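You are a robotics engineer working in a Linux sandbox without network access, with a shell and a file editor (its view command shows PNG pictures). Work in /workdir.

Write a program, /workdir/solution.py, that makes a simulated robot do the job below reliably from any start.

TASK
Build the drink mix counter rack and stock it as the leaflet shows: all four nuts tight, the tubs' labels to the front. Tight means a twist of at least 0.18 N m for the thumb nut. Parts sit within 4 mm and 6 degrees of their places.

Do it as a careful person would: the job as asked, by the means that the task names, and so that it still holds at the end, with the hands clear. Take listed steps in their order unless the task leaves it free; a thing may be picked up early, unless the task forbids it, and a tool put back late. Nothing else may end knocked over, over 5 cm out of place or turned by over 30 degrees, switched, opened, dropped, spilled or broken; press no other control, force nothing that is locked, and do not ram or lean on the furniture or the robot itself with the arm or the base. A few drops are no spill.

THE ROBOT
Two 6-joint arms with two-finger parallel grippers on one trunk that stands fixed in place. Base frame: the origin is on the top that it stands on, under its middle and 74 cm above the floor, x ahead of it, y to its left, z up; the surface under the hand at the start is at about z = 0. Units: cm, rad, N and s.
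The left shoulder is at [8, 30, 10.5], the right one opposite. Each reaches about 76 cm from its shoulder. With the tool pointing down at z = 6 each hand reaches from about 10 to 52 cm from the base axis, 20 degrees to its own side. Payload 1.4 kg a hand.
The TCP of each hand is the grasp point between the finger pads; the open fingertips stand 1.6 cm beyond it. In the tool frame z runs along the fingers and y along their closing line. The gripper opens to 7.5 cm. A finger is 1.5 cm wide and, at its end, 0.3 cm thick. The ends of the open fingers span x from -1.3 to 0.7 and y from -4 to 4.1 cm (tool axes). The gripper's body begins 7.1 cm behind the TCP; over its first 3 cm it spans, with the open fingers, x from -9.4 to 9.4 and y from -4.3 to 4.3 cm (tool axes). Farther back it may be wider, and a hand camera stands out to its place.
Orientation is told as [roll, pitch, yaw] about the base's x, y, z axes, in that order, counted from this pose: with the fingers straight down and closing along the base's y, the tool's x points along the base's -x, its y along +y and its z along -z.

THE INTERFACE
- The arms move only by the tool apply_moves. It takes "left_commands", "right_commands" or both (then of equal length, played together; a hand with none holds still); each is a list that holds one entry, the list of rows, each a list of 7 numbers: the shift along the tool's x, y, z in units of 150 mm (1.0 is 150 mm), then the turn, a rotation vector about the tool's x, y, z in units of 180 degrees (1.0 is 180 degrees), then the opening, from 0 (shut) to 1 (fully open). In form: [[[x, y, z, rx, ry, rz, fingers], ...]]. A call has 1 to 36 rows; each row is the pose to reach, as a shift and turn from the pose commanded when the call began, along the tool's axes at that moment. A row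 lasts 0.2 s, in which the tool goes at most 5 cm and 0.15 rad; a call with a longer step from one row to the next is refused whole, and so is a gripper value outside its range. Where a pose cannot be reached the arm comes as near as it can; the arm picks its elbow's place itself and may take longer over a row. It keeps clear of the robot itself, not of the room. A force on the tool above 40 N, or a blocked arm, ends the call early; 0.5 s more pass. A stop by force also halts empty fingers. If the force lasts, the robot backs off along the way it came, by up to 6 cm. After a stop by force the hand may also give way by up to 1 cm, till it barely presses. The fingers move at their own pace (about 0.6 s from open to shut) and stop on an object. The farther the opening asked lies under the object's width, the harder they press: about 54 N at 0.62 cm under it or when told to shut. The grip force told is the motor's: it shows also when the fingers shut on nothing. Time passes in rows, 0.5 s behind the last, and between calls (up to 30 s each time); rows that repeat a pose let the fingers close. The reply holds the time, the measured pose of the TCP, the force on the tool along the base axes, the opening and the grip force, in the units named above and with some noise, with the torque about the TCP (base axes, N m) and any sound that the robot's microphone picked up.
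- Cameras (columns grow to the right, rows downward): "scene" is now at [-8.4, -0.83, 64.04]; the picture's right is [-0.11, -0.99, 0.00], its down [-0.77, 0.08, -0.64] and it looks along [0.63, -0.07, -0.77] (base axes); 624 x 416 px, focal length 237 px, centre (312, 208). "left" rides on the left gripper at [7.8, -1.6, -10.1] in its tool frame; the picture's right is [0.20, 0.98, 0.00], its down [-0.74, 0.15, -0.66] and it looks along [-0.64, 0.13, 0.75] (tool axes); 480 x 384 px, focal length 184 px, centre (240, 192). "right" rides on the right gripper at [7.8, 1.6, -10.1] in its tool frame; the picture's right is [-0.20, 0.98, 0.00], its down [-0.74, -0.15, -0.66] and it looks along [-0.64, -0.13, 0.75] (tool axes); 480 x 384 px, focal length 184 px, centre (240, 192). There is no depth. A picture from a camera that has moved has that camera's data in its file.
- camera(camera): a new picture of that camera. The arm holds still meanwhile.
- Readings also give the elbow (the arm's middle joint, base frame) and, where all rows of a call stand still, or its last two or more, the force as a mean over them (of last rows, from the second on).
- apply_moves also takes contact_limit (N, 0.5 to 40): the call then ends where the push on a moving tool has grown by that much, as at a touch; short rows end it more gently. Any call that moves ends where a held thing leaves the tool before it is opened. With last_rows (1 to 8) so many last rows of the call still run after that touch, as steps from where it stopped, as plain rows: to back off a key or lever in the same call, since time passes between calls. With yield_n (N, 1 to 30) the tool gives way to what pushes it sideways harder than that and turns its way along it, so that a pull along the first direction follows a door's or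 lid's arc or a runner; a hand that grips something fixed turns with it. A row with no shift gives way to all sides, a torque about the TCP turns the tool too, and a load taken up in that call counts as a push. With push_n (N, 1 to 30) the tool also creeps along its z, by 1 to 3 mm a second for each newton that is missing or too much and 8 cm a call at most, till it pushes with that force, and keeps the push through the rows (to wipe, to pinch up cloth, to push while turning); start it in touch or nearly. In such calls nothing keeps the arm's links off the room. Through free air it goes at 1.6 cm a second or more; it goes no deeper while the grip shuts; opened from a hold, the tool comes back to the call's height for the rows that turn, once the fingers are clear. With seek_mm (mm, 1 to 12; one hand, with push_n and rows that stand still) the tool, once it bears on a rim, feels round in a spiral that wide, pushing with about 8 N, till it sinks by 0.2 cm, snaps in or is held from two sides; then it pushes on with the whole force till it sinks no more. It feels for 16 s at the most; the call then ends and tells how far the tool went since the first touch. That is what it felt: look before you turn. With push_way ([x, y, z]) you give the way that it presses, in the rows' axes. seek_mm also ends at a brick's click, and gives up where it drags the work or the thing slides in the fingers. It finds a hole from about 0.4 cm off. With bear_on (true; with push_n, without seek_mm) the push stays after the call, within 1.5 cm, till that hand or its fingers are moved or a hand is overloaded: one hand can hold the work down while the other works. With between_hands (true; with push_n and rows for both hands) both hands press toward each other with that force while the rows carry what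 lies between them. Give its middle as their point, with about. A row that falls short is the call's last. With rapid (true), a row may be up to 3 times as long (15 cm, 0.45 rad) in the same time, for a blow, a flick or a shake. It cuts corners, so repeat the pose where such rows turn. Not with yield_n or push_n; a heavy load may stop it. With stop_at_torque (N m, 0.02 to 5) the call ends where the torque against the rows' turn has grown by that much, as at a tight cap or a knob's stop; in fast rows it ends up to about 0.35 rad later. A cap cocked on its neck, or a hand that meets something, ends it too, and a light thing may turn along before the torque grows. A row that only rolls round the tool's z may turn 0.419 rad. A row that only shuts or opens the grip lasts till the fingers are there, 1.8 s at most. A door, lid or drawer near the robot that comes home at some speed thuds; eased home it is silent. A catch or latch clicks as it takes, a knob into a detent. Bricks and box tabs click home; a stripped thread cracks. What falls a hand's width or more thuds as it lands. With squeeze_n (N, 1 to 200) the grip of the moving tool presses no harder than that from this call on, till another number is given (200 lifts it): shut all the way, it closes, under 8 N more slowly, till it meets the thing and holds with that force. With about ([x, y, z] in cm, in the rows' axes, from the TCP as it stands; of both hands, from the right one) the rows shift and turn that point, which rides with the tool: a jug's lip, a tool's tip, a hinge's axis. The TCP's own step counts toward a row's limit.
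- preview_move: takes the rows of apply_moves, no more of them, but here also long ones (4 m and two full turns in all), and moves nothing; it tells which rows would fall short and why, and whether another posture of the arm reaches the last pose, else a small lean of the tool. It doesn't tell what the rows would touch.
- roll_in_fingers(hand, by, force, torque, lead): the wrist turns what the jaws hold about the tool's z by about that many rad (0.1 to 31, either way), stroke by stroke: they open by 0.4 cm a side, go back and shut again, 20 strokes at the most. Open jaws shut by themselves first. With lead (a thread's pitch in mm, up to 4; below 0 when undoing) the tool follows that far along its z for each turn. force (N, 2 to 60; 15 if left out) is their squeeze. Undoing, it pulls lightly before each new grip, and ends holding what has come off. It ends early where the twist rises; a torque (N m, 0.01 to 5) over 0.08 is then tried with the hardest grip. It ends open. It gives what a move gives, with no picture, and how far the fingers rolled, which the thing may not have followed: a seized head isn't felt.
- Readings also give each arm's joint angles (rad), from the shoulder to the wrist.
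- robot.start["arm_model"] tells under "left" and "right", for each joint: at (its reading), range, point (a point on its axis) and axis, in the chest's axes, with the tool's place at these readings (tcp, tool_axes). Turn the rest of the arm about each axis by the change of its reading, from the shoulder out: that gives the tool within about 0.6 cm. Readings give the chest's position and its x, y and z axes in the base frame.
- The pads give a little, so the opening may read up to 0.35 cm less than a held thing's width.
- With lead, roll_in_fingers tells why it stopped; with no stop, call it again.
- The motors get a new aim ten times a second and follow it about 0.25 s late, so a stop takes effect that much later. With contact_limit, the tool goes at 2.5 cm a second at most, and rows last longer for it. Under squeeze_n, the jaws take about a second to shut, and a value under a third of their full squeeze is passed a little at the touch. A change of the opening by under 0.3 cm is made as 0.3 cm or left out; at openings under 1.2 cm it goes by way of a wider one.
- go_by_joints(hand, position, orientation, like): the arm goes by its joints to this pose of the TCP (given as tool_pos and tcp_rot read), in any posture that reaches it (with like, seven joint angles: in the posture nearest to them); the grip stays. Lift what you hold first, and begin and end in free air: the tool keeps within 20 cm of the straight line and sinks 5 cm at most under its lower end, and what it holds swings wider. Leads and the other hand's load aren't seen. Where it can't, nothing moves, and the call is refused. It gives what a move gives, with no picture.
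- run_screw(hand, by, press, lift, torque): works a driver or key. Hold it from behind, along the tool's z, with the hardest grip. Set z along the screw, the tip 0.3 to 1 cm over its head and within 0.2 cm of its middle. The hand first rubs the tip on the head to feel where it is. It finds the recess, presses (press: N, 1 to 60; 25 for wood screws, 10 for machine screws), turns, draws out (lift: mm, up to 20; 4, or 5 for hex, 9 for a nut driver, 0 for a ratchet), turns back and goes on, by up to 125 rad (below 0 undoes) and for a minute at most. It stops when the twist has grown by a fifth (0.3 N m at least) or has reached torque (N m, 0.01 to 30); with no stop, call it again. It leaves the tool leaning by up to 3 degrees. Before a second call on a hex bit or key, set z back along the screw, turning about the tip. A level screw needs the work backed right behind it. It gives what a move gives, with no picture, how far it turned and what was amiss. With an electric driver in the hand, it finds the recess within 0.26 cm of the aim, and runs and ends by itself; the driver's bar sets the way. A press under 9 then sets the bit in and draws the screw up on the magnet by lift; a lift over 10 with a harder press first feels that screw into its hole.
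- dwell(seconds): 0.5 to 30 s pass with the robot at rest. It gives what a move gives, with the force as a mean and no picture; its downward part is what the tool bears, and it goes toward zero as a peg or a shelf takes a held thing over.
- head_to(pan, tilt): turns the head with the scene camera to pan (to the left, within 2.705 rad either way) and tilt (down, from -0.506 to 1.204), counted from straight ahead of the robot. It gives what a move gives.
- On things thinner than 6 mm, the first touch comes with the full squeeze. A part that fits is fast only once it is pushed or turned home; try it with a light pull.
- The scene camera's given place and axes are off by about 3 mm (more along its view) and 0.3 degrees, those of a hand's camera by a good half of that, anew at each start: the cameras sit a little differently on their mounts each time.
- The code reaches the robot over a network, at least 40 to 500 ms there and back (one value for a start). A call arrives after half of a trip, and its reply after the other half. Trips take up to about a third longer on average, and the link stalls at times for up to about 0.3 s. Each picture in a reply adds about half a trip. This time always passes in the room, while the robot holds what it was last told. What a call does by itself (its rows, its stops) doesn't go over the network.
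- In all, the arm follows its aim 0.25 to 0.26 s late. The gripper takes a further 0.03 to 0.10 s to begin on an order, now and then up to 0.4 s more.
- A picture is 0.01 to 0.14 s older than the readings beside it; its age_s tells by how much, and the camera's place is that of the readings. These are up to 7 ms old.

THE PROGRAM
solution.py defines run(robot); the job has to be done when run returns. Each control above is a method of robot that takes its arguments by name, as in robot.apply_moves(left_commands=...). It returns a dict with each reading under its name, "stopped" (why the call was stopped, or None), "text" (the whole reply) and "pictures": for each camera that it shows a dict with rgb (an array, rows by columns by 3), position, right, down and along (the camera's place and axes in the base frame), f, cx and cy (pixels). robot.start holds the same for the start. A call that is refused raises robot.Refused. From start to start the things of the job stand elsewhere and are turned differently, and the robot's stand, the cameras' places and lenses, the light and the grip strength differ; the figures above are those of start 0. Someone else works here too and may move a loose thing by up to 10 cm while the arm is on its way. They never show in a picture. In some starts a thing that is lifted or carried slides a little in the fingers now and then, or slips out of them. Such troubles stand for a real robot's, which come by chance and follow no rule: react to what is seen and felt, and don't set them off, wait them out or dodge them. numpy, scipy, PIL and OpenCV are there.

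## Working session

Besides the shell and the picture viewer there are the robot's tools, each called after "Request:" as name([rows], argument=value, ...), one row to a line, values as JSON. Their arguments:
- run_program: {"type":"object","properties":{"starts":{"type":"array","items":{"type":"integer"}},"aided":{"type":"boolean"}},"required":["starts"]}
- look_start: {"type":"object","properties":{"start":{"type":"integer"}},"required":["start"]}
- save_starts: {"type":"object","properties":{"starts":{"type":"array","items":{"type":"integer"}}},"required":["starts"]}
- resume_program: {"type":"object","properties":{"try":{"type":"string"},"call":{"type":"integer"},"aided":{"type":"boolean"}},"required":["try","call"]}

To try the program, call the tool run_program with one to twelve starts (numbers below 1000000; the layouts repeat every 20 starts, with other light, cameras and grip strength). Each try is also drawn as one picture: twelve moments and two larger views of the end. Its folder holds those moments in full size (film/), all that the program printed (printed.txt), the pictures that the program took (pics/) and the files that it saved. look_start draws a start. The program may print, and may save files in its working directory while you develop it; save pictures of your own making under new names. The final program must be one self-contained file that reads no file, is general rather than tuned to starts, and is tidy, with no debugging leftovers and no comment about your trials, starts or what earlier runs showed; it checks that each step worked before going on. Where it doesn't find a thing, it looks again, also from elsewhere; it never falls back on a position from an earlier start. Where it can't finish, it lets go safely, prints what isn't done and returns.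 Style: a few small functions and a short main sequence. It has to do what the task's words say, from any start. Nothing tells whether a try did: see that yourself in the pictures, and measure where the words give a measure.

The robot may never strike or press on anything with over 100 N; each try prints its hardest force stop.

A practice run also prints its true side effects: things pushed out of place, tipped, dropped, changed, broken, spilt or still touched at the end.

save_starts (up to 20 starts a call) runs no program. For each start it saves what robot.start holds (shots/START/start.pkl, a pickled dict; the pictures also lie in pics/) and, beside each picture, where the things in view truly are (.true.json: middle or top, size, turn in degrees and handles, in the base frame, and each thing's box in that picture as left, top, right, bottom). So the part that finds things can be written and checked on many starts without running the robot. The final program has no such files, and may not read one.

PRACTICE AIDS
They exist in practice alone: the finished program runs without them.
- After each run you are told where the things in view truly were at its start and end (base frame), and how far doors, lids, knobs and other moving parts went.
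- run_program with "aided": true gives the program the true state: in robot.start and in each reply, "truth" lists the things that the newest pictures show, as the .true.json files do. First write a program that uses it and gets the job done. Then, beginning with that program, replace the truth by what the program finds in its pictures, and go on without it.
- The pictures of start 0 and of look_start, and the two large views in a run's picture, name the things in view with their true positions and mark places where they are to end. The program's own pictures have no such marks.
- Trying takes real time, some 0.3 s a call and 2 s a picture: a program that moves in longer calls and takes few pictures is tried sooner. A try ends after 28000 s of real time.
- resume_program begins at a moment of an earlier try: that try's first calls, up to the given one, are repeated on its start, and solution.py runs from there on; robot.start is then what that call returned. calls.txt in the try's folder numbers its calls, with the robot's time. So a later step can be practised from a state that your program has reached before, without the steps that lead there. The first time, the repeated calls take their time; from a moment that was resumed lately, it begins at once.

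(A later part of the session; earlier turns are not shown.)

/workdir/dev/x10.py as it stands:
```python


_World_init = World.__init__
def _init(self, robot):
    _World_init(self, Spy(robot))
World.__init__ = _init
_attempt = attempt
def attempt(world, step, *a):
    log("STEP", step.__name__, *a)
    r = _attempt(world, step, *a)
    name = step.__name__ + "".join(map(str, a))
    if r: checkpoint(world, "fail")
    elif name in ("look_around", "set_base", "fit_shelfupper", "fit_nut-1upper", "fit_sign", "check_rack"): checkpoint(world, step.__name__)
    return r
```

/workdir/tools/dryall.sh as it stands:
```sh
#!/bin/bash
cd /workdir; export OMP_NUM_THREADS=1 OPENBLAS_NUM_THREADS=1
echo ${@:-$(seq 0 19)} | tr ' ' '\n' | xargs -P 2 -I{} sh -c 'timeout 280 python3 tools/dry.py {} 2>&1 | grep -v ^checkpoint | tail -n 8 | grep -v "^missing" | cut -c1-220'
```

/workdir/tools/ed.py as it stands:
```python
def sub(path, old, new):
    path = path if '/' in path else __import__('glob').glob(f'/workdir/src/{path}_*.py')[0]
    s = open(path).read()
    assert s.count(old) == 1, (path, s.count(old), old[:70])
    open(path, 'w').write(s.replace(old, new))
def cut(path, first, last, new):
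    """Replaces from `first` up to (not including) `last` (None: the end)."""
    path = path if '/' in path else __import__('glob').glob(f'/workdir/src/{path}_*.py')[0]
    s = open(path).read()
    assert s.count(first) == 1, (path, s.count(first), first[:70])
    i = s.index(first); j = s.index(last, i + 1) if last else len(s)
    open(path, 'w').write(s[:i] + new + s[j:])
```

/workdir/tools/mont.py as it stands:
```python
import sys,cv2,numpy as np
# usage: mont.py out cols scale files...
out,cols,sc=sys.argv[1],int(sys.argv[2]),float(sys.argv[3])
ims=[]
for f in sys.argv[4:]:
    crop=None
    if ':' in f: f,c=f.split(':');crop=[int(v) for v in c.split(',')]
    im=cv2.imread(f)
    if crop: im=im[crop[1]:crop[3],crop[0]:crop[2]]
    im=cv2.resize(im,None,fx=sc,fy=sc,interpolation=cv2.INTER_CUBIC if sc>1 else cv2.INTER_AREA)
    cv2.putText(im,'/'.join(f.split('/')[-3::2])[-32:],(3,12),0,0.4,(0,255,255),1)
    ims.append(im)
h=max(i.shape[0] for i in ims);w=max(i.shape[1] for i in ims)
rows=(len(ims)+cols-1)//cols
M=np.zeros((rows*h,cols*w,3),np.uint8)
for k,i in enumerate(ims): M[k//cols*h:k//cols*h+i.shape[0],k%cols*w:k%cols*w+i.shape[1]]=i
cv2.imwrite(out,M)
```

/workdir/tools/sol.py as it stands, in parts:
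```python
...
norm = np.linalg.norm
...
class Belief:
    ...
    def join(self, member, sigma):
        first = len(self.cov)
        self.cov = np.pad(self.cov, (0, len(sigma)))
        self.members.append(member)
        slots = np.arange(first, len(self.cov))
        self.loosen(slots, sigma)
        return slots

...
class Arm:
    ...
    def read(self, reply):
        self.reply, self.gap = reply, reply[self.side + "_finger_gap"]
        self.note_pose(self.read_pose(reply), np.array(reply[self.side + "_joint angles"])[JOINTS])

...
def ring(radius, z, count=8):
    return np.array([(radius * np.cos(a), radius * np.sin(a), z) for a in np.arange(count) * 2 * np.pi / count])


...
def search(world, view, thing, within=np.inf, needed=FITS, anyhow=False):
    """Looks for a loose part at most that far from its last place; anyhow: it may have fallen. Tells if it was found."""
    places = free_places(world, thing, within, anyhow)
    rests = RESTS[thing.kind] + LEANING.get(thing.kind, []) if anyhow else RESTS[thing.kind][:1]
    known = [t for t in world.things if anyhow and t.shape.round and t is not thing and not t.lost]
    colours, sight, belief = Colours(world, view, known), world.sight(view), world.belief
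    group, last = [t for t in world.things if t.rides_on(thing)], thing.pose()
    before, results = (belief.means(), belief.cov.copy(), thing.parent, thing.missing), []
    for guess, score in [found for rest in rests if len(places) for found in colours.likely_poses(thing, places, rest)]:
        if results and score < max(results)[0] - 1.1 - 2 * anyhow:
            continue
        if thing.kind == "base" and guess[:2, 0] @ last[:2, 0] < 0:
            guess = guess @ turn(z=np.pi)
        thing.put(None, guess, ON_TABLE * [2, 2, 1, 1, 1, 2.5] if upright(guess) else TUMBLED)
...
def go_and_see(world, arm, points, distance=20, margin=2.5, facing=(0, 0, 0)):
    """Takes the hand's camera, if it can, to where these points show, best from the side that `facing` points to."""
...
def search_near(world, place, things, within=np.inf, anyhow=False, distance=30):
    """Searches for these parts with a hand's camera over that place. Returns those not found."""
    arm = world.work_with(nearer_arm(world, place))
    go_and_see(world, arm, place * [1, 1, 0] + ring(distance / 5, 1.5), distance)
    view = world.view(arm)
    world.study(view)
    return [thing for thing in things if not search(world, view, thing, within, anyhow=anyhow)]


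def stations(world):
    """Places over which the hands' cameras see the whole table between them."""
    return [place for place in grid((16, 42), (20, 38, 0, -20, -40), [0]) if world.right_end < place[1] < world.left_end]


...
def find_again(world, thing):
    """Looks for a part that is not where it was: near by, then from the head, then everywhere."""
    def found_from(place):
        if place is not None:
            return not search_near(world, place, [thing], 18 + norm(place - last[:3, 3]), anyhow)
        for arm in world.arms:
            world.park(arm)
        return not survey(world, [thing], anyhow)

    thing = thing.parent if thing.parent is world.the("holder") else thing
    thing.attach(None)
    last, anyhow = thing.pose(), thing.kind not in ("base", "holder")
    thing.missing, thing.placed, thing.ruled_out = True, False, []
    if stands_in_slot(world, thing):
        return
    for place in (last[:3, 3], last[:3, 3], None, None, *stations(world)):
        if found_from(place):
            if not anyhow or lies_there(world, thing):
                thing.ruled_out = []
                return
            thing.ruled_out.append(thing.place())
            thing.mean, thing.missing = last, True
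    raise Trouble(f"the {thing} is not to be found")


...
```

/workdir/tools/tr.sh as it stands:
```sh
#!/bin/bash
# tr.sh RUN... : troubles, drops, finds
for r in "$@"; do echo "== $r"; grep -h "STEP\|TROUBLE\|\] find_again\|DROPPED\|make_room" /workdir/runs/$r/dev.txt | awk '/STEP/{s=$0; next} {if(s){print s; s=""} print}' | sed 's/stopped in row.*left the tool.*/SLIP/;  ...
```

```bash
cd /workdir; tools/tr.sh 044_start2005 | cut -c1-140| tail -14; grep -n "" runs/044_start2005/dev.txt | tail -32 | cut -c1-210; cat src/i_nuts.py
```

```text
[554 1330s] STEP set_nut -1 upper
[560 1351s] find_again nut@[43.08 6.12 4.07]
[568 1374s] TROUBLE set_nut the nut was not at its place 
[568 1374s] make_room nut@[32.21 7.63 1.67]
[592 1452s] TROUBLE set_nut neither hand can take the nut to its place 
[592 1452s] make_room nut@[32.1 7.7 1.8]
[604 1521s] TROUBLE set_nut the nut has been moved 
[611 1549s] TROUBLE set_nut the nut has been moved 
[622 1567s] TROUBLE set_nut the fingers missed the nut 
[628 1576s] find_again nut@[32.24 9.87 3.09]
[632 1590s] TROUBLE set_nut the nut was not at its place 
[636 1598s] find_again nut@[32.61 5.08 3.92]
[650 1656s] TROUBLE set_nut the nut was not at its place 
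[654 1675s] TROUBLE set_nut the nut has been moved 
606:[636 1598s] stands_in_slot nut@[32.61  5.08  3.92]
607:[636 1598s]   -> False
608:[636 1598s] search_near True
609:[638 1603s]   o176 left d0.01,0.04 fit 1237/1237  
610:[638 1603s] search nut@[32.61  5.08  3.92]
611:[638 1603s]   -> True
612:[638 1603s] search_near True
613:[643 1628s]   o177 right d0.08,0.25 fit 752/810 nut:58:0.07 
614:[643 1628s] search nut@[18.32 -3.23  2.3 ]
615:[643 1628s]   -> False
616:[643 1628s] search_near True
617:[648 1650s]   o178 left d0.01,0.05 fit 1191/1191  
618:[648 1650s] search nut@[32.61  5.09  3.92]
619:[648 1650s]   -> True
620:[648 1650s] search_near True
621:[650 1656s]   o179 left d0.05,0.20 fit 830/888 nut:58:0.14 
622:[650 1656s] search nut@[37.05 12.24  4.32]
623:[650 1656s]   -> True
624:[650 1656s] TROUBLE set_nut the nut was not at its place 
625:[650 1656s] recover
626:[650 1656s] set_nut -1 upper
627:[650 1656s]    plan 5.78 staging 7.97 ('left', array([30.  , 25.18,  0.46]), 41)
628:[650 1656s]    plan 5.78 ('left', 70)
629:[650 1656s] close_in left nut@[39.49  8.45  1.82]
630:[653 1675s] search nut@[39.49  8.45  1.82] 2
631:[653 1675s]   -> True
632:[654 1675s]   o180 left d0.03,0.05 fit 547/613 base:66:0.45 nut:50:0.90 nut[17.68  4.32 -2.57] y-103 t47.9/0 base[0.48 0.09 0.01] y0 t0.1/0
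633:[654 1675s] TROUBLE set_nut the nut has been moved 
634:[654 1675s] CHECKPOINT fail
635:[654 1675s] STEP withdraw
636:[654 1675s]    opened  3.71
637:[655 1679s]    backed 


# ---------------------------------------------------------------- the nuts

ON_STUD = spread((0.05, 0.05, 0.2), (1, 1, 0.1))
LOOSE_GAP, THREAD, TWIST = GRIPS["nut"].most + 0.8, 0.1, 0.36


def set_nut(world, side, level):
    """Puts a nut over the stud, and returns it."""
    def way(height, yaw):
        return shift(*stud(world, side, level)[:3, 3]) @ planar(0, 0, yaw, STUD + height)

    _, nut, arm, _, goal = pick(world, world.loose("nut"), [(way(-0.8, yaw * DEG), 0) for yaw in ALL_ROUND])
    way = functools.partial(way, yaw=yaw_of(goal))
    carry_over(world, arm, nut, lambda: way(0), 0)
    enter(world, arm, nut, way, (0, 0, 0), 0.9, 0.55)
    leave(world, arm, nut, way(-0.75), ON_STUD)
    return nut


def nut_tool(foot, yaw, tips=0.65):
    """The tool round the stud with this foot, its tips that high above the shelf."""
    return touching(foot + [0, 0, SHELF_FLOOR + tips], 0, yaw / DEG, 0)


def free_turn(world, arm, nut, foot):
    """The widest range of yaws in which the hand can work the nut on the stud with this foot."""
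    yaws = arm.bearing(foot) + np.arange(-120, 121, 5) * DEG
    good, daring = np.ones(len(yaws), bool), min(0.5, 0.1 * world.troubles)
    for tips in (0.65, 2.2):
        Q, room = arm.solve([nut_tool(foot, yaw, tips) for yaw in yaws])
        good &= (room > 0.02) & (world.clearance(arm, Q, LOOSE_GAP, [nut], bare=True) > 0.25 - daring)
        good &= world.gaps(arm.balls(Q, LOOSE_GAP)[:, 3:], [t for t in world.things if t.kind != "frame"]) > 0.9 - daring
    runs = np.flatnonzero(np.diff(np.r_[0, good, 0])).reshape(-1, 2)
    first, last = max(runs, key=lambda run: run[1] - run[0], default=(0, 1))
    return yaws[first], yaws[last - 1]


def stroke(arm, foot, high, low, pace):
    """Grips the nut and turns it from the high yaw to the low one, pressing lightly, then opens and goes back.
    Returns how far it turned, and whether the twist ended it."""
    arm.opening = 0
    stopped = arm.follow([arm.q, *arm.line(nut_tool(foot, low, 0.45), 1, pace)], False,
                         rapid=pace > 0.14, stop_at_torque=TWIST)
    gap, miss = arm.gap, norm(arm.pose()[:2, 3] - foot[:2])
    went = wrap(high - yaw_of(arm.pose() @ DOWN))
    log("   stroke", round(went / DEG), stopped and stopped[:60], gap, round(miss, 2), arm.reply[arm.side + "_torque"])
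    if abs(gap - GRIPS["nut"].most) > 0.4 or miss > 0.9:
        raise Trouble("the fingers lost a nut while turning it")
    arm.opening = LOOSE_GAP
    arm.follow([arm.q, *arm.line(nut_tool(foot, high), 1, 0.27)], rapid=True)
    return went, "torque" in (stopped or "")


def fit_nut(world, side, level):
    """Runs a nut down its stud, till it sits on the shelf and twice withstands the twist."""
    def foot():
        return stud(world, side, level)[:3, 3]

    def height():
        nut.loosen(spread((0.02, 0.02, 0.15), 0.1))
        if not shows(world, arm, nut):
            raise Trouble("a nut does not show on its stud")
        log("   height", round(nut.place()[2] - foot()[2] - SHELF_FLOOR, 2))
        return nut.place()[2] - foot()[2] - SHELF_FLOOR

    nut = world.at("nut", stud(world, side, level))
    if not nut or not nut.placed:
        nut = set_nut(world, side, level)
    elif world.troubles:
        nut.loosen(ON_STUD)
        inspect(world, nut)
    ranges = {arm: free_turn(world, arm, nut, foot()) for arm in world.arms}
    arm = max(ranges, key=lambda arm: np.ptp(ranges[arm]))
    low, high = ranges[arm]
    if high - low < (30 - 3 * world.troubles) * DEG:
        raise Trouble("neither hand can turn a nut")
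    world.work_with(arm).grip(LOOSE_GAP)
    reach(world, arm, *[nut_tool(foot(), high, tips) for tips in (3, 2.3)])
    height()
    arm.settle(nut_tool(foot(), high, 2.3), 0.2)
    arm.advance(nut_tool(foot(), high))
    turns, firm = 0, 0
    while firm < 2:
        above, until = height(), turns + 1.4
        while turns < until and firm < 2:
            arm.settle(nut_tool(foot(), high), 0.35)
            near = above - (turns + 1.4 - until) * THREAD < 0.12
            went, twisted = stroke(arm, foot(), high, low, 0.1 if near or firm else 0.27)
            turns, firm = turns + max(went / (2 * np.pi), 0.05), firm + 1 if twisted and (not firm or went < 0.8) else twisted
        if turns > 11:
            raise Trouble("a nut does not come tight")
    if height() > 0.15:
        raise Trouble("a nut jams above the shelf")
    back_off(world, arm)
```

```bash
cd /workdir; awk '/\[5[0-9][0-9] .*DROPPED/{f=1} /\[604 1521s\] TROUBLE/{exit} f' runs/044_start2005/dev.txt | grep -vE "ROUTE|CALL|TEXT|stands_in|hover|down|floor|opened|backed|holding" | cut -c1-150 | tail -52
```

```text
(no output)
```

```bash
cd /workdir; grep -n DROPPED runs/044_start2005/dev.txt; awk '/STEP set_nut -1 upper/{f=1} /\[604 1521s\] TROUBLE/{exit} f' runs/044_start2005/dev.txt | grep -vE "ROUTE|CALL|TEXT|stands_in|hover|down|floor|opened|backed|holding" | cut -c1-150 | head -30;  grep -E "search nut@|search_near" -A1 runs/044_start2005/dev.txt | grep -E "search nut|->" | paste - - | awk '{$1=$1};1' | cut -c1-90 | sed -n '8,40p'
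```

```text
81:[73 218s] DROPPED nut 37/41 [ 40.31 -44.47   4.71] 0.0
388:[451 1066s] DROPPED nut 55/71 [ 18.32 -14.14  12.5 ] 0.0
[554 1330s] STEP set_nut -1 upper
[554 1330s] set_nut -1 upper
[554 1330s]    plan 2.62 ('left', 50)
[555 1339s] close_in left nut@[43.08  6.12  4.07]
[559 1351s] search nut@[43.08  6.12  4.07] 2
[559 1351s]   -> False
[560 1351s]   o155 left d0.05,0.13 fit 118/134  nut[21.48  3.52 -2.47] y-87 t108.3/0 base[0.48 0.08 0.01] y0 t0.1/0
[560 1351s] search nut@[43.08  6.12  4.07] 13 True
[560 1351s]   -> False
[560 1351s] find_again nut@[43.08  6.12  4.07]
[560 1351s]   -> False
[560 1351s] search_near True
[562 1356s]   o156 left d0.02,0.06 fit 1004/1004  
[562 1356s] search nut@[43.08  6.12  4.07]
[562 1356s]   -> True
[562 1356s] search_near True
[564 1362s]   o157 left d0.03,0.10 fit 837/898 nut:61:0.31 
[564 1362s] search nut@[29.05  7.58  3.87]
[564 1362s]   -> False
[564 1362s] search_near True
[566 1368s]   o158 left d0.01,0.05 fit 1087/1098  
[566 1368s] search nut@[43.08  6.12  4.07]
[566 1368s]   -> True
[566 1368s] search_near True
[568 1374s]   o159 left d0.04,0.07 fit 787/807  
[568 1374s] search nut@[31.48 10.07  4.28]
[568 1374s]   -> True
[568 1374s] TROUBLE set_nut the nut was not at its place 
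[568 1374s] recover
[568 1374s] set_nut -1 upper
[79 229s] search nut@[ 38.95 -38.51 -0. ] [79 229s] -> True
[101 280s] search nut@[11.66 10.71 0.01] 2 [101 280s] -> True
[440 1035s] search nut@[ 38.95 -38.51 -0. ] 2 [440 1035s] -> True
[454 1070s] search nut@[ 18.39 -13.94 10.67] [454 1070s] -> True
[456 1077s] search nut@[ 17.87 -10.83 6.53] [456 1077s] -> False
[458 1081s] search nut@[ 18.4 -13.94 10.67] [458 1081s] -> False
[462 1094s] search nut@[ 18.4 -13.94 10.67] [462 1094s] -> True
[465 1109s] search nut@[43.22 13.9 4.01] [465 1109s] -> False
[469 1124s] search nut@[ 18.4 -13.94 10.67] [469 1124s] -> True
[472 1139s] search nut@[42.59 7.94 4.07] [472 1139s] -> True
[479 1162s] search nut@[ 41.88 -40.9 -0. ] 2 [479 1162s] -> True
[506 1232s] search nut@[16.2 22.45 0. ] 2 [506 1232s] -> True
[507 1232s] search nut@[43.1 6.12 4.06] 13 True [507 1232s] -> False
[532 1292s] search nut@[26.03 29.05 0.01] 2 [532 1292s] -> True
[559 1351s] search nut@[43.08 6.12 4.07] 2 [559 1351s] -> False
[560 1351s] search nut@[43.08 6.12 4.07] 13 True [560 1351s] -> False
[562 1356s] search nut@[43.08 6.12 4.07] [562 1356s] -> True
[564 1362s] search nut@[29.05 7.58 3.87] [564 1362s] -> False
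[566 1368s] search nut@[43.08 6.12 4.07] [566 1368s] -> True
[568 1374s] search nut@[31.48 10.07 4.28] [568 1374s] -> True
[603 1521s] search nut@[32.03 6.78 2.27] 2 [603 1521s] -> False
[604 1521s] search nut@[32.03 6.78 2.27] 13 True [604 1521s] -> True
[610 1549s] search nut@[32.61 11.21 3.31] 2 [610 1549s] -> True
[614 1554s] search nut@[31.36 11.99 3.08] 2 [614 1554s] -> True
[627 1576s] search nut@[32.24 9.87 3.09] 2 [627 1576s] -> False
[628 1576s] search nut@[32.24 9.87 3.09] 13 True [628 1576s] -> False
[630 1584s] search nut@[32.24 9.87 3.09] [630 1584s] -> True
[632 1590s] search nut@[32.2 4.97 3.43] [632 1590s] -> True
[635 1598s] search nut@[32.61 5.09 3.92] 2 [635 1598s] -> False
[636 1598s] search nut@[32.61 5.08 3.92] 13 True [636 1598s] -> False
[638 1603s] search nut@[32.61 5.08 3.92] [638 1603s] -> True
[643 1628s] search nut@[18.32 -3.23 2.3 ] [643 1628s] -> False
[648 1650s] search nut@[32.61 5.09 3.92] [648 1650s] -> True
```

```bash
cd /workdir/runs/044_start2005; python3 - <<'EOF'
import glob,re
calls=[l.split() for l in open('calls.txt') if l.strip() and l.split()[0].isdigit()]
cams=[int(c[0]) for c in calls if c[-1]=='camera']
P=sorted(glob.glob('pics/*.png'),key=lambda f:int(f[5:].split('_')[0]))[3:]
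print(len(cams),len(P)); m=dict(zip(cams,P)); print([m.get(k) for k in (454,456,458,462,472,568,630)])
import os; os.system('python3 ../../tools/mont.py ../../view/m.png 3 0.8 '+' '.join(m[k] for k in (454,456,458,472,568,630)))
EOF
```

```text
194 194
['pics/508_right.png', 'pics/511_right.png', 'pics/513_right.png', 'pics/517_scene.png', 'pics/527_left.png', 'pics/626_left.png', 'pics/691_left.png']
```

View /workdir/view/m.png

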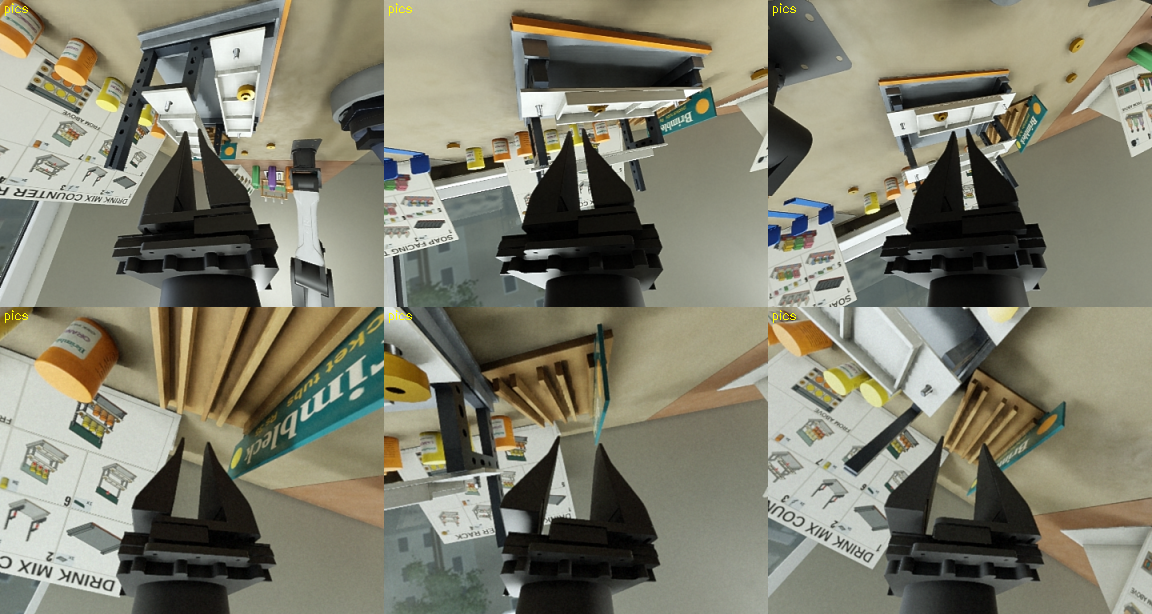

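```bash
cd /workdir; python3 - <<'EOF'
exec(open('tools/ed.py').read())
sub('f','''    go_and_see(world, arm, place * [1, 1, 0] + ring(distance / 5, 1.5), distance)''','''    go_and_see(world, arm, place + ring(distance / 5, 1.5), distance, facing=(0, 0, 1.5))''')
sub('f','''    for place in (last[:3, 3], last[:3, 3], None, None, *stations(world)):''','''    for place in (last[:3, 3] * [1, 1, 0], last[:3, 3] * [1, 1, 0.3], None, None, *stations(world)):''')
sub('f','''[thing], 18 + norm(place - last[:3, 3]), anyhow)''','''[thing], 20 + norm((place - last[:3, 3])[:2]), anyhow)''')
sub('e','''    known = [t for t in world.things if anyhow and t.shape.round and t is not thing and not t.lost]
''','''    alike = ("nut", "tub", "holder") if thing.kind == "nut" else ("nut", "tub")
    known = [t for t in world.things if anyhow and t.kind in alike and t is not thing and not t.lost]
''')
EOF
tools/build.sh dev/dev.py dev/x10.py dev/x11.py dev/x13.py; grep -n "search_near\|lies_there" src/*.py | cut -c1-140; SEED=3 timeout 500 tools/dryall.sh 1 6
```

```text
src/f_handle.py:58:def search_near(world, place, things, within=np.inf, anyhow=False, distance=30):
src/f_handle.py:75:        things = things and search_near(world, place, things)
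src/f_handle.py:103:def lies_there(world, thing):
src/f_handle.py:105:    return not search_near(world, thing.place(), [thing], 4.5, True, 15 + thing.shape.radius)
src/f_handle.py:112:            return not search_near(world, place, [thing], 20 + norm((place - last[:3, 3])[:2]), anyhow)
src/f_handle.py:125:            if not anyhow or lies_there(world, thing):
src/f_handle.py:421:    if not (shows(world, arm, thing) if upright(goal) else lies_there(world, thing)):
   1 [1] TROUBLE no viewpoint
1 cpu 62 rows 884s [21. -5.] -100 semD 60 13.0 3.1 0 True fr! fr sh sh nu:90 nu:100 nu:45 nu:50 si st st stm st st stm ch wi
   6 ['lower', 0] TROUBLE no viewpoint
6 cpu 62 rows 879s [21.  6.] -80 semmmD 60 13.0 3.0 0 True fr fr sh sh nu:100 nu:90 nu:50 nu:55 si st st st st! st st ch wi
```

Request:
run_program(starts=[141,146,149,145,147,154,157,159], aided=true)

```text
start 141: the program ran to its end; ended at 1111 s after 652 calls; force stops 0; side effects: cr tub02 is still touched; picture: runs/045_start141/film.png
truly, at the start (base frame, cm): counter rack base middle [32.7, -8.0, 1.3], turned -90.0 degrees; side frame middle [40.7, 16.3, 10.7], turned -93.0 degrees; side frame middle [40.4, 11.1, 10.7], turned -93.0 degrees; header sign middle [41.0, 21.5, 4.6], turned -3.0 degrees; small shelf middle [30.5, -31.2, 0.9], turned 180.0 degrees; orange drink mix tub middle [47.9, 3.6, 3.1], turned -64.0 degrees; orange drink mix tub middle [49.4, -20.2, 3.1], turned -22.0 degrees; orange drink mix tub middle [50.4, -27.5, 3.1], turned -32.0 degrees; small shelf middle [31.8, -40.3, 0.9], turned 1.0 degrees; lemon drink mix tub middle [48.8, -4.5, 3.1], turned -130.0 degrees; lemon drink mix tub middle [48.6, -12.4, 3.1], turned -82.0 degrees; lemon drink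 mix tub middle [58.1, -32.2, 3.1], turned 16.0 degrees; thumb nut middle [11.8, 22.2, 0.8], turned -57.0 degrees; thumb nut middle [19.5, 21.7, 0.8], turned 104.0 degrees; thumb nut middle [26.6, 13.5, 0.8], turned -74.0 degrees; thumb nut middle [11.2, -0.6, 0.8], turned -172.0 degrees
truly, at the end (base frame, cm): counter rack base middle [19.9, -4.6, 1.3], turned -99.0 degrees; side frame middle [21.8, 6.0, 10.7], turned -99.0 degrees; side frame middle [18.4, -15.2, 10.7], turned -99.0 degrees; header sign middle [27.6, -5.6, 20.0], turned -99.0 degrees; small shelf middle [15.4, -3.9, 5.5], turned -98.0 degrees; orange drink mix tub middle [15.1, -3.7, 8.1], turned -100.0 degrees; orange drink mix tub middle [14.5, -9.4, 8.1], turned -100.0 degrees; orange drink mix tub middle [16.5, 1.2, 12.0], turned -97.0 degrees; small shelf middle [22.8, -5.0, 12.1], turned 81.0 degrees; lemon drink mix tub middle [22.7, -5.2, 14.7], turned -99.0 degrees; lemon drink mix tub middle [22.0, -10.4, 14.7], turned -101.0 degrees; lemon drink mix tub middle [23.3, 0.3, 14.7], turned -98.0 degrees; thumb nut middle [11.8, 22.2, 0.8], turned -57.0 degrees; thumb nut middle [19.5, 21.7, 0.8], turned 104.0 degrees; thumb nut middle [34.8, -25.3, 0.8], turned 9.0 degrees; frame holder middle [40.7, 16.2, 1.3], turned -94.0 degrees
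checkpoint look_around 38 113.2
checkpoint set_base 95 206.6
checkpoint fit_shelf 295 513.2
checkpoint fit_sign 357 599.4
checkpoint pre_stockupper0 357 599.4
checkpoint pre_stockupper1 403 664.3
checkpoint pre_stockupper-1 456 740.1
checkpoint pre_stocklower0 515 856.3
checkpoint pre_stocklower1 554 923.8
checkpoint pre_stocklower-1 600 1008.6
checkpoint fail 644 1104.3
Stopped, as the right hand was stopped: out of reach. Not done: orange tub 3, the last check.
checkpoint fail 652 1111.0
The hands are not clear, as the right hand was stopped: out of reach.

start 146: the program ran to its end; ended at 1019 s after 578 calls; force stops 0; side effects: none; picture: runs/045_start146/film.png
truly, at the start (base frame, cm): counter rack base middle [33.3, 3.3, 1.3], turned -91.0 degrees; side frame middle [40.0, 30.6, 10.7], turned -99.0 degrees; side frame middle [39.2, 25.5, 10.7], turned -99.0 degrees; header sign middle [40.8, 35.8, 4.6], turned -9.0 degrees; small shelf middle [23.7, -14.7, 0.9], turned -4.0 degrees; orange drink mix tub middle [48.8, 15.3, 3.1], turned -55.0 degrees; orange drink mix tub middle [48.7, -9.1, 3.1], turned -21.0 degrees; orange drink mix tub middle [42.6, -20.1, 3.1], turned -88.0 degrees; small shelf middle [34.2, -29.1, 0.9], turned 6.0 degrees; lemon drink mix tub middle [49.5, 7.0, 3.1], turned -137.0 degrees; lemon drink mix tub middle [47.4, -0.2, 3.1], turned -81.0 degrees; lemon drink mix tub middle [55.7, -23.6, 3.1], turned -84.0 degrees; thumb nut middle [24.0, 39.2, 0.8], turned 31.0 degrees; thumb nut middle [12.8, 21.9, 0.8], turned -78.0 degrees; thumb nut middle [19.9, 12.9, 0.8], turned -62.0 degrees; thumb nut middle [13.3, 6.5, 0.8], turned 49.0 degrees
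truly, at the end (base frame, cm): counter rack base middle [21.5, 4.3, 1.3], turned -90.0 degrees; side frame middle [21.8, 15.1, 10.7], turned -90.0 degrees; side frame middle [21.7, -6.5, 10.7], turned -90.0 degrees; header sign middle [29.3, 4.5, 20.0], turned -90.0 degrees; small shelf middle [24.3, 4.3, 12.1], turned -90.0 degrees; orange drink mix tub middle [16.8, 4.3, 8.1], turned -87.0 degrees; orange drink mix tub middle [16.9, 9.7, 8.1], turned -89.0 degrees; orange drink mix tub middle [17.2, -1.2, 8.1], turned -90.0 degrees; small shelf middle [16.9, 4.4, 5.5], turned 90.0 degrees; lemon drink mix tub middle [24.4, -1.2, 14.7], turned -92.0 degrees; lemon drink mix tub middle [24.3, 4.2, 14.7], turned -90.0 degrees; lemon drink mix tub middle [24.4, 9.8, 14.7], turned -90.0 degrees; thumb nut middle [24.0, 39.2, 0.8], turned 31.0 degrees; thumb nut middle [12.8, 21.9, 0.8], turned -78.0 degrees; thumb nut middle [33.2, -22.1, 0.8], turned -7.0 degrees; thumb nut middle [27.0, -22.0, 0.8], turned 51.0 degrees
checkpoint look_around 40 115.9
checkpoint set_base 108 230.9
checkpoint fit_shelf 259 475.2
checkpoint fit_sign 308 536.5
checkpoint pre_stockupper0 308 536.5
checkpoint pre_stockupper1 348 604.9
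checkpoint pre_stockupper-1 382 669.0
checkpoint pre_stocklower0 420 737.1
checkpoint pre_stocklower1 462 807.4
checkpoint pre_stocklower-1 525 893.6
checkpoint pre_check_rack 562 967.9
checkpoint check_rack 578 1018.7

start 149: the program ran to its end; ended at 1326 s after 738 calls; force stops 0; side effects: none; picture: runs/045_start149/film.png
truly, at the start (base frame, cm): counter rack base middle [28.6, -8.6, 1.3], turned -88.0 degrees; side frame middle [41.8, 16.3, 10.7], turned -92.0 degrees; side frame middle [41.6, 11.1, 10.7], turned -92.0 degrees; header sign middle [42.0, 21.5, 4.6], turned -2.0 degrees; small shelf middle [31.3, -27.0, 0.9], turned 0.0 degrees; orange drink mix tub middle [43.5, 4.3, 3.1], turned -48.0 degrees; orange drink mix tub middle [44.4, -18.6, 3.1], turned -43.0 degrees; orange drink mix tub middle [50.1, -26.3, 3.1], turned -102.0 degrees; small shelf middle [29.1, -37.0, 0.9], turned -2.0 degrees; lemon drink mix tub middle [48.7, -3.5, 3.1], turned 23.0 degrees; lemon drink mix tub middle [49.1, -10.6, 3.1], turned -73.0 degrees; lemon drink mix tub middle [48.4, -37.8, 3.1], turned -73.0 degrees; thumb nut middle [19.4, 18.0, 0.8], turned -83.0 degrees; thumb nut middle [14.6, 10.7, 0.8], turned -64.0 degrees; thumb nut middle [28.0, 12.7, 0.8], turned -79.0 degrees; thumb nut middle [19.9, 10.8, 0.8], turned -68.0 degrees
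truly, at the end (base frame, cm): counter rack base middle [18.8, -0.2, 1.3], turned -90.0 degrees; side frame middle [19.1, 10.5, 10.7], turned -90.0 degrees; side frame middle [19.1, -10.9, 10.7], turned -90.0 degrees; header sign middle [26.7, 0.0, 20.0], turned -90.0 degrees; small shelf middle [14.3, -0.2, 5.5], turned 90.0 degrees; orange drink mix tub middle [14.3, 0.0, 8.1], turned -86.0 degrees; orange drink mix tub middle [14.3, 5.3, 8.1], turned -89.0 degrees; orange drink mix tub middle [14.3, -5.6, 8.1], turned -88.0 degrees; small shelf middle [21.7, -0.1, 12.1], turned 90.0 degrees; lemon drink mix tub middle [21.8, -5.4, 14.7], turned -89.0 degrees; lemon drink mix tub middle [21.6, 0.0, 14.7], turned -89.0 degrees; lemon drink mix tub middle [21.7, 5.2, 14.7], turned -91.0 degrees; thumb nut middle [19.4, 18.0, 0.8], turned -83.0 degrees; thumb nut middle [41.6, -30.9, 0.8], turned -110.0 degrees; thumb nut middle [25.7, 28.6, 0.8], turned -76.0 degrees; dust cap middle [3.4, 60.8, 1.6], turned -90.0 degrees
checkpoint look_around 42 131.7
checkpoint set_base 138 293.9
checkpoint fit_shelf 385 705.4
checkpoint fit_sign 437 772.7
checkpoint pre_stockupper0 437 772.7
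checkpoint pre_stockupper1 476 836.8
checkpoint pre_stockupper-1 526 932.7
checkpoint pre_stocklower0 594 1043.9
checkpoint pre_stocklower1 643 1130.2
checkpoint pre_stocklower-1 676 1196.3
checkpoint pre_check_rack 722 1271.9
checkpoint check_rack 738 1325.4

start 145: the program ran to its end; ended at 690 s after 299 calls; force stops 0; side effects: none; picture: runs/045_start145/film.png
truly, at the start (base frame, cm): counter rack base middle [26.1, -13.4, 1.3], turned 97.0 degrees; side frame middle [36.5, 14.3, 10.7], turned -85.0 degrees; side frame middle [36.9, 9.1, 10.7], turned -85.0 degrees; header sign middle [36.1, 19.4, 4.6], turned 5.0 degrees; small shelf middle [26.4, -32.5, 0.9], turned 1.0 degrees; orange drink mix tub middle [43.7, -1.8, 3.1], turned -79.0 degrees; orange drink mix tub middle [42.7, -24.3, 3.1], turned -23.0 degrees; orange drink mix tub middle [44.7, -31.4, 3.1], turned -101.0 degrees; small shelf middle [22.6, -41.7, 0.9], turned 6.0 degrees; lemon drink mix tub middle [41.8, -9.1, 3.1], turned -132.0 degrees; lemon drink mix tub middle [45.1, -16.6, 3.1], turned -89.0 degrees; lemon drink mix tub middle [50.6, -40.8, 3.1], turned -65.0 degrees; thumb nut middle [15.6, 22.3, 0.8], turned -78.0 degrees; thumb nut middle [11.1, 10.6, 0.8], turned -70.0 degrees; thumb nut middle [7.0, 4.9, 0.8], turned -92.0 degrees; thumb nut middle [8.9, -0.6, 0.8], turned -66.0 degrees
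truly, at the end (base frame, cm): counter rack base middle [23.5, -10.9, 1.3], turned 177.0 degrees; side frame middle [36.5, 14.3, 10.7], turned -85.0 degrees; side frame middle [36.9, 9.1, 10.7], turned -85.0 degrees; header sign middle [36.1, 19.4, 4.6], turned 5.0 degrees; small shelf middle [27.7, -32.8, 0.9], turned 15.0 degrees; orange drink mix tub middle [43.7, -1.8, 3.1], turned -79.0 degrees; orange drink mix tub middle [42.7, -24.3, 3.1], turned -23.0 degrees; orange drink mix tub middle [44.7, -31.4, 3.1], turned -101.0 degrees; small shelf middle [22.6, -41.7, 0.9], turned 6.0 degrees; lemon drink mix tub middle [41.8, -9.1, 3.1], turned -132.0 degrees; lemon drink mix tub middle [45.1, -16.6, 3.1], turned -89.0 degrees; lemon drink mix tub middle [50.6, -40.8, 3.1], turned -65.0 degrees; thumb nut middle [15.6, 22.3, 0.8], turned -78.0 degrees; thumb nut middle [25.1, 28.9, 0.8], turned -9.0 degrees; thumb nut middle [41.4, -38.5, 0.8], turned -92.0 degrees; thumb nut middle [37.3, -44.8, 0.8], turned 9.0 degrees
checkpoint look_around 40 124.3
checkpoint fail 293 664.8
Stopped, as the right arm was stopped on its way: out of reach. Not done: setting the base, the right frame, the left frame, the lower shelf, the upper shelf, the sign, lemon tub 1, lemon tub 2, lemon tub 3, orange tub 1, orange tub 2, orange tub 3, the last check.

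start 147: the program ran to its end; ended at 1303 s after 707 calls; force stops 0; side effects: none; picture: runs/045_start147/film.png
truly, at the start (base frame, cm): counter rack base middle [28.5, -14.0, 1.3], turned -86.0 degrees; side frame middle [42.6, 10.2, 10.7], turned -91.0 degrees; side frame middle [42.5, 5.0, 10.7], turned -91.0 degrees; header sign middle [42.6, 15.4, 4.6], turned -1.0 degrees; small shelf middle [28.5, -32.5, 0.9], turned 2.0 degrees; orange drink mix tub middle [49.7, -1.5, 3.1], turned -66.0 degrees; orange drink mix tub middle [45.2, -24.1, 3.1], turned 2.0 degrees; orange drink mix tub middle [48.2, -32.5, 3.1], turned -12.0 degrees; small shelf middle [32.5, -43.1, 0.9], turned -7.0 degrees; lemon drink mix tub middle [44.6, -8.8, 3.1], turned 42.0 degrees; lemon drink mix tub middle [45.6, -16.7, 3.1], turned -60.0 degrees; lemon drink mix tub middle [56.6, -42.1, 3.1], turned 64.0 degrees; thumb nut middle [34.5, 26.6, 0.8], turned 50.0 degrees; thumb nut middle [24.1, 14.9, 0.8], turned -101.0 degrees; thumb nut middle [18.4, 3.5, 0.8], turned -72.0 degrees; thumb nut middle [27.9, 2.3, 0.8], turned -78.0 degrees
truly, at the end (base frame, cm): counter rack base middle [20.7, 0.1, 1.3], turned -90.0 degrees; side frame middle [20.9, 10.8, 10.7], turned -90.0 degrees; side frame middle [21.1, -10.6, 10.7], turned -90.0 degrees; header sign middle [28.6, 0.0, 20.0], turned 90.0 degrees; small shelf middle [16.2, 0.1, 5.5], turned 90.0 degrees; orange drink mix tub middle [16.3, -0.1, 8.1], turned -90.0 degrees; orange drink mix tub middle [16.3, -5.4, 8.1], turned -91.0 degrees; orange drink mix tub middle [16.4, 5.4, 8.1], turned -90.0 degrees; small shelf middle [23.5, 0.1, 12.1], turned 90.0 degrees; lemon drink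 mix tub middle [23.8, -5.3, 14.7], turned -90.0 degrees; lemon drink mix tub middle [23.6, 0.2, 14.7], turned -89.0 degrees; lemon drink mix tub middle [23.6, 5.4, 14.7], turned -89.0 degrees; thumb nut middle [34.5, 26.6, 0.8], turned 50.0 degrees; thumb nut middle [26.2, 23.7, 0.8], turned -101.0 degrees; thumb nut middle [18.5, -46.1, 0.8], turned -87.0 degrees; thumb nut middle [42.5, -37.8, 0.8], turned 57.0 degrees
checkpoint look_around 38 118.3
checkpoint set_base 158 358.6
checkpoint fit_shelf 337 658.4
checkpoint fit_sign 388 731.1
checkpoint pre_stockupper0 388 731.1
checkpoint pre_stockupper1 422 787.7
checkpoint pre_stockupper-1 492 905.0
checkpoint pre_stocklower0 546 997.5
checkpoint pre_stocklower1 578 1060.7
checkpoint pre_stocklower-1 650 1172.5
checkpoint pre_check_rack 691 1247.2
checkpoint check_rack 707 1302.3

start 154: the program ran to its end; ended at 1238 s after 632 calls; force stops 0; side effects: none; picture: runs/045_start154/film.png
truly, at the start (base frame, cm): counter rack base middle [29.1, -18.4, 1.3], turned -97.0 degrees; side frame middle [42.0, 9.1, 10.7], turned -99.0 degrees; side frame middle [41.1, 4.0, 10.7], turned -99.0 degrees; header sign middle [42.8, 14.2, 4.6], turned -9.0 degrees; small shelf middle [31.2, -37.2, 0.9], turned 2.0 degrees; orange drink mix tub middle [50.8, -5.8, 3.1], turned -13.0 degrees; orange drink mix tub middle [46.5, -29.0, 3.1], turned -13.0 degrees; orange drink mix tub middle [50.4, -36.3, 3.1], turned -110.0 degrees; small shelf middle [27.8, -47.5, 0.9], turned 2.0 degrees; lemon drink mix tub middle [48.8, -14.3, 3.1], turned -116.0 degrees; lemon drink mix tub middle [49.1, -22.3, 3.1], turned -90.0 degrees; thumb nut middle [23.1, 17.3, 0.8], turned -21.0 degrees; thumb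 nut middle [17.8, 11.5, 0.8], turned -56.0 degrees; thumb nut middle [15.3, 0.5, 0.8], turned -62.0 degrees; thumb nut middle [25.7, 1.5, 0.8], turned -105.0 degrees; green spray bottle middle [28.9, 48.2, 5.9], turned -90.0 degrees
truly, at the end (base frame, cm): counter rack base middle [19.2, -1.6, 1.3], turned -90.0 degrees; side frame middle [19.4, 9.1, 10.7], turned -90.0 degrees; side frame middle [19.4, -12.3, 10.7], turned -90.0 degrees; header sign middle [27.0, -1.4, 20.0], turned -90.0 degrees; small shelf middle [14.6, -1.6, 5.5], turned 90.0 degrees; orange drink mix tub middle [14.6, -7.1, 8.1], turned -90.0 degrees; orange drink mix tub middle [14.5, 3.9, 8.1], turned -89.0 degrees; orange drink mix tub middle [14.8, -1.4, 8.1], turned -88.0 degrees; small shelf middle [21.9, -1.5, 12.1], turned 90.0 degrees; lemon drink mix tub middle [22.2, -1.5, 14.7], turned -88.0 degrees; lemon drink mix tub middle [22.0, -7.0, 14.7], turned -88.0 degrees; lemon drink mix tub middle [21.9, 3.7, 14.7], turned -88.0 degrees; thumb nut middle [23.1, 17.3, 0.8], turned -21.0 degrees; thumb nut middle [28.1, 24.9, 0.8], turned 76.0 degrees; thumb nut middle [8.0, -50.4, 0.8], turned 177.0 degrees; thumb nut middle [42.0, -24.7, 0.8], turned -6.0 degrees
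checkpoint look_around 45 135.1
checkpoint set_base 143 318.9
checkpoint fit_shelf 297 594.4
checkpoint fit_sign 348 670.2
checkpoint pre_stockupper0 348 670.2
checkpoint pre_stockupper1 391 749.7
checkpoint pre_stockupper-1 424 813.3
checkpoint pre_stocklower0 478 915.1
checkpoint pre_stocklower1 513 986.6
checkpoint pre_stocklower-1 558 1067.5
checkpoint pre_check_rack 615 1174.7
checkpoint check_rack 632 1237.1

start 157: the program ran to its end; ended at 1644 s after 960 calls; force stops 0; side effects: none; picture: runs/045_start157/film.png
truly, at the start (base frame, cm): counter rack base middle [29.8, -18.6, 1.3], turned -86.0 degrees; side frame middle [41.3, 7.7, 10.7], turned -101.0 degrees; side frame middle [40.3, 2.6, 10.7], turned -101.0 degrees; header sign middle [42.3, 12.8, 4.6], turned -11.0 degrees; small shelf middle [26.6, -39.3, 0.9], turned 1.0 degrees; orange drink mix tub middle [46.4, -6.4, 3.1], turned -62.0 degrees; orange drink mix tub middle [49.4, -29.2, 3.1], turned -41.0 degrees; orange drink mix tub middle [44.0, -39.6, 3.1], turned -90.0 degrees; small shelf middle [32.7, -49.7, 0.9], turned -3.0 degrees; lemon drink mix tub middle [48.0, -14.0, 3.1], turned -130.0 degrees; lemon drink mix tub middle [46.2, -21.5, 3.1], turned -65.0 degrees; lemon drink mix tub middle [52.7, -49.7, 3.1], turned 10.0 degrees; thumb nut middle [15.4, 14.5, 0.8], turned -80.0 degrees; thumb nut middle [23.1, 9.0, 0.8], turned -121.0 degrees; thumb nut middle [16.2, -9.3, 0.8], turned -96.0 degrees; thumb nut middle [22.8, 0.3, 0.8], turned -17.0 degrees
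truly, at the end (base frame, cm): counter rack base middle [18.0, 0.2, 1.3], turned -90.0 degrees; side frame middle [18.3, 10.9, 10.7], turned -90.0 degrees; side frame middle [18.3, -10.5, 10.7], turned -90.0 degrees; header sign middle [25.9, 0.1, 20.0], turned -90.0 degrees; small shelf middle [20.9, 0.3, 12.1], turned 90.0 degrees; orange drink mix tub middle [13.5, -5.3, 8.1], turned -89.0 degrees; orange drink mix tub middle [13.5, 5.3, 8.1], turned -90.0 degrees; orange drink mix tub middle [13.6, 0.3, 8.1], turned -91.0 degrees; small shelf middle [13.4, 0.2, 5.5], turned 90.0 degrees; lemon drink mix tub middle [20.7, 0.1, 14.7], turned -89.0 degrees; lemon drink mix tub middle [20.9, -5.3, 14.7], turned -91.0 degrees; lemon drink mix tub middle [20.9, 5.6, 14.7], turned -90.0 degrees; thumb nut middle [34.6, 24.9, 0.8], turned 56.0 degrees; thumb nut middle [24.8, 24.9, 0.8], turned 66.0 degrees; thumb nut middle [7.0, -52.8, 0.8], turned -52.0 degrees; purple spray bottle middle [21.4, 48.2, 5.9], turned -94.0 degrees
checkpoint look_around 41 138.1
checkpoint set_base 155 346.8
checkpoint fit_shelf 349 645.3
checkpoint fit_sign 407 720.9
checkpoint pre_stockupper0 407 720.9
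checkpoint pre_stockupper1 484 865.0
checkpoint pre_stockupper-1 612 1051.0
checkpoint pre_stocklower0 681 1163.4
checkpoint pre_stocklower1 743 1254.4
checkpoint pre_stocklower-1 886 1472.8
checkpoint pre_check_rack 943 1579.6
checkpoint check_rack 960 1643.9

start 159: the program ran to its end; ended at 1660 s after 797 calls; force stops 0; side effects: none; picture: runs/045_start159/film.png
truly, at the start (base frame, cm): counter rack base middle [24.0, -7.0, 1.3], turned -168.0 degrees; side frame middle [40.8, 20.4, 10.7], turned -120.0 degrees; side frame middle [38.2, 15.9, 10.7], turned -120.0 degrees; header sign middle [43.4, 24.9, 4.6], turned -30.0 degrees; small shelf middle [30.8, -28.8, 0.9], turned 11.0 degrees; orange drink mix tub middle [48.8, 3.7, 3.1], turned -76.0 degrees; orange drink mix tub middle [44.7, -19.1, 3.1], turned -21.0 degrees; orange drink mix tub middle [49.0, -30.8, 3.1], turned -115.0 degrees; small shelf middle [29.6, -39.7, 0.9], turned -176.0 degrees; lemon drink mix tub middle [49.1, -4.2, 3.1], turned 176.0 degrees; lemon drink mix tub middle [46.1, -11.1, 3.1], turned -74.0 degrees; lemon drink mix tub middle [58.0, -40.9, 3.1], turned 55.0 degrees; thumb nut middle [14.7, 14.4, 0.8], turned 171.0 degrees; thumb nut middle [22.2, 21.9, 0.8], turned -85.0 degrees; thumb nut middle [22.1, 16.2, 0.8], turned -118.0 degrees; thumb nut middle [17.3, 9.5, 0.8], turned -79.0 degrees
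truly, at the end (base frame, cm): counter rack base middle [21.3, 2.1, 1.3], turned -91.0 degrees; side frame middle [21.8, 12.8, 10.7], turned -91.0 degrees; side frame middle [21.3, -8.6, 10.7], turned -92.0 degrees; header sign middle [29.2, 2.1, 20.0], turned -91.0 degrees; small shelf middle [24.2, 2.1, 12.1], turned 89.0 degrees; orange drink mix tub middle [16.9, 2.1, 8.1], turned -93.0 degrees; orange drink mix tub middle [16.8, 7.7, 8.1], turned -92.0 degrees; orange drink mix tub middle [16.8, -3.1, 8.1], turned -96.0 degrees; small shelf middle [16.8, 2.2, 5.5], turned -91.0 degrees; lemon drink mix tub middle [24.2, -3.4, 14.7], turned -93.0 degrees; lemon drink mix tub middle [24.0, 2.0, 14.7], turned -91.0 degrees; lemon drink mix tub middle [24.4, 7.3, 14.7], turned -93.0 degrees; thumb nut middle [28.0, -21.7, 0.8], turned -38.0 degrees; thumb nut middle [22.2, 21.9, 0.8], turned -85.0 degrees; thumb nut middle [25.7, 34.2, 0.8], turned -57.0 degrees; thumb nut middle [35.9, -19.6, 0.8], turned -79.0 degrees
checkpoint look_around 38 135.9
checkpoint set_base 160 382.6
checkpoint fit_shelf 333 705.9
checkpoint fit_sign 378 779.9
checkpoint pre_stockupper0 378 779.9
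checkpoint pre_stockupper1 408 848.1
checkpoint pre_stockupper-1 458 944.8
checkpoint pre_stocklower0 542 1102.7
checkpoint pre_stocklower1 581 1177.2
checkpoint pre_stocklower-1 672 1346.9
checkpoint pre_check_rack 777 1581.6
checkpoint check_rack 795 1649.3
```

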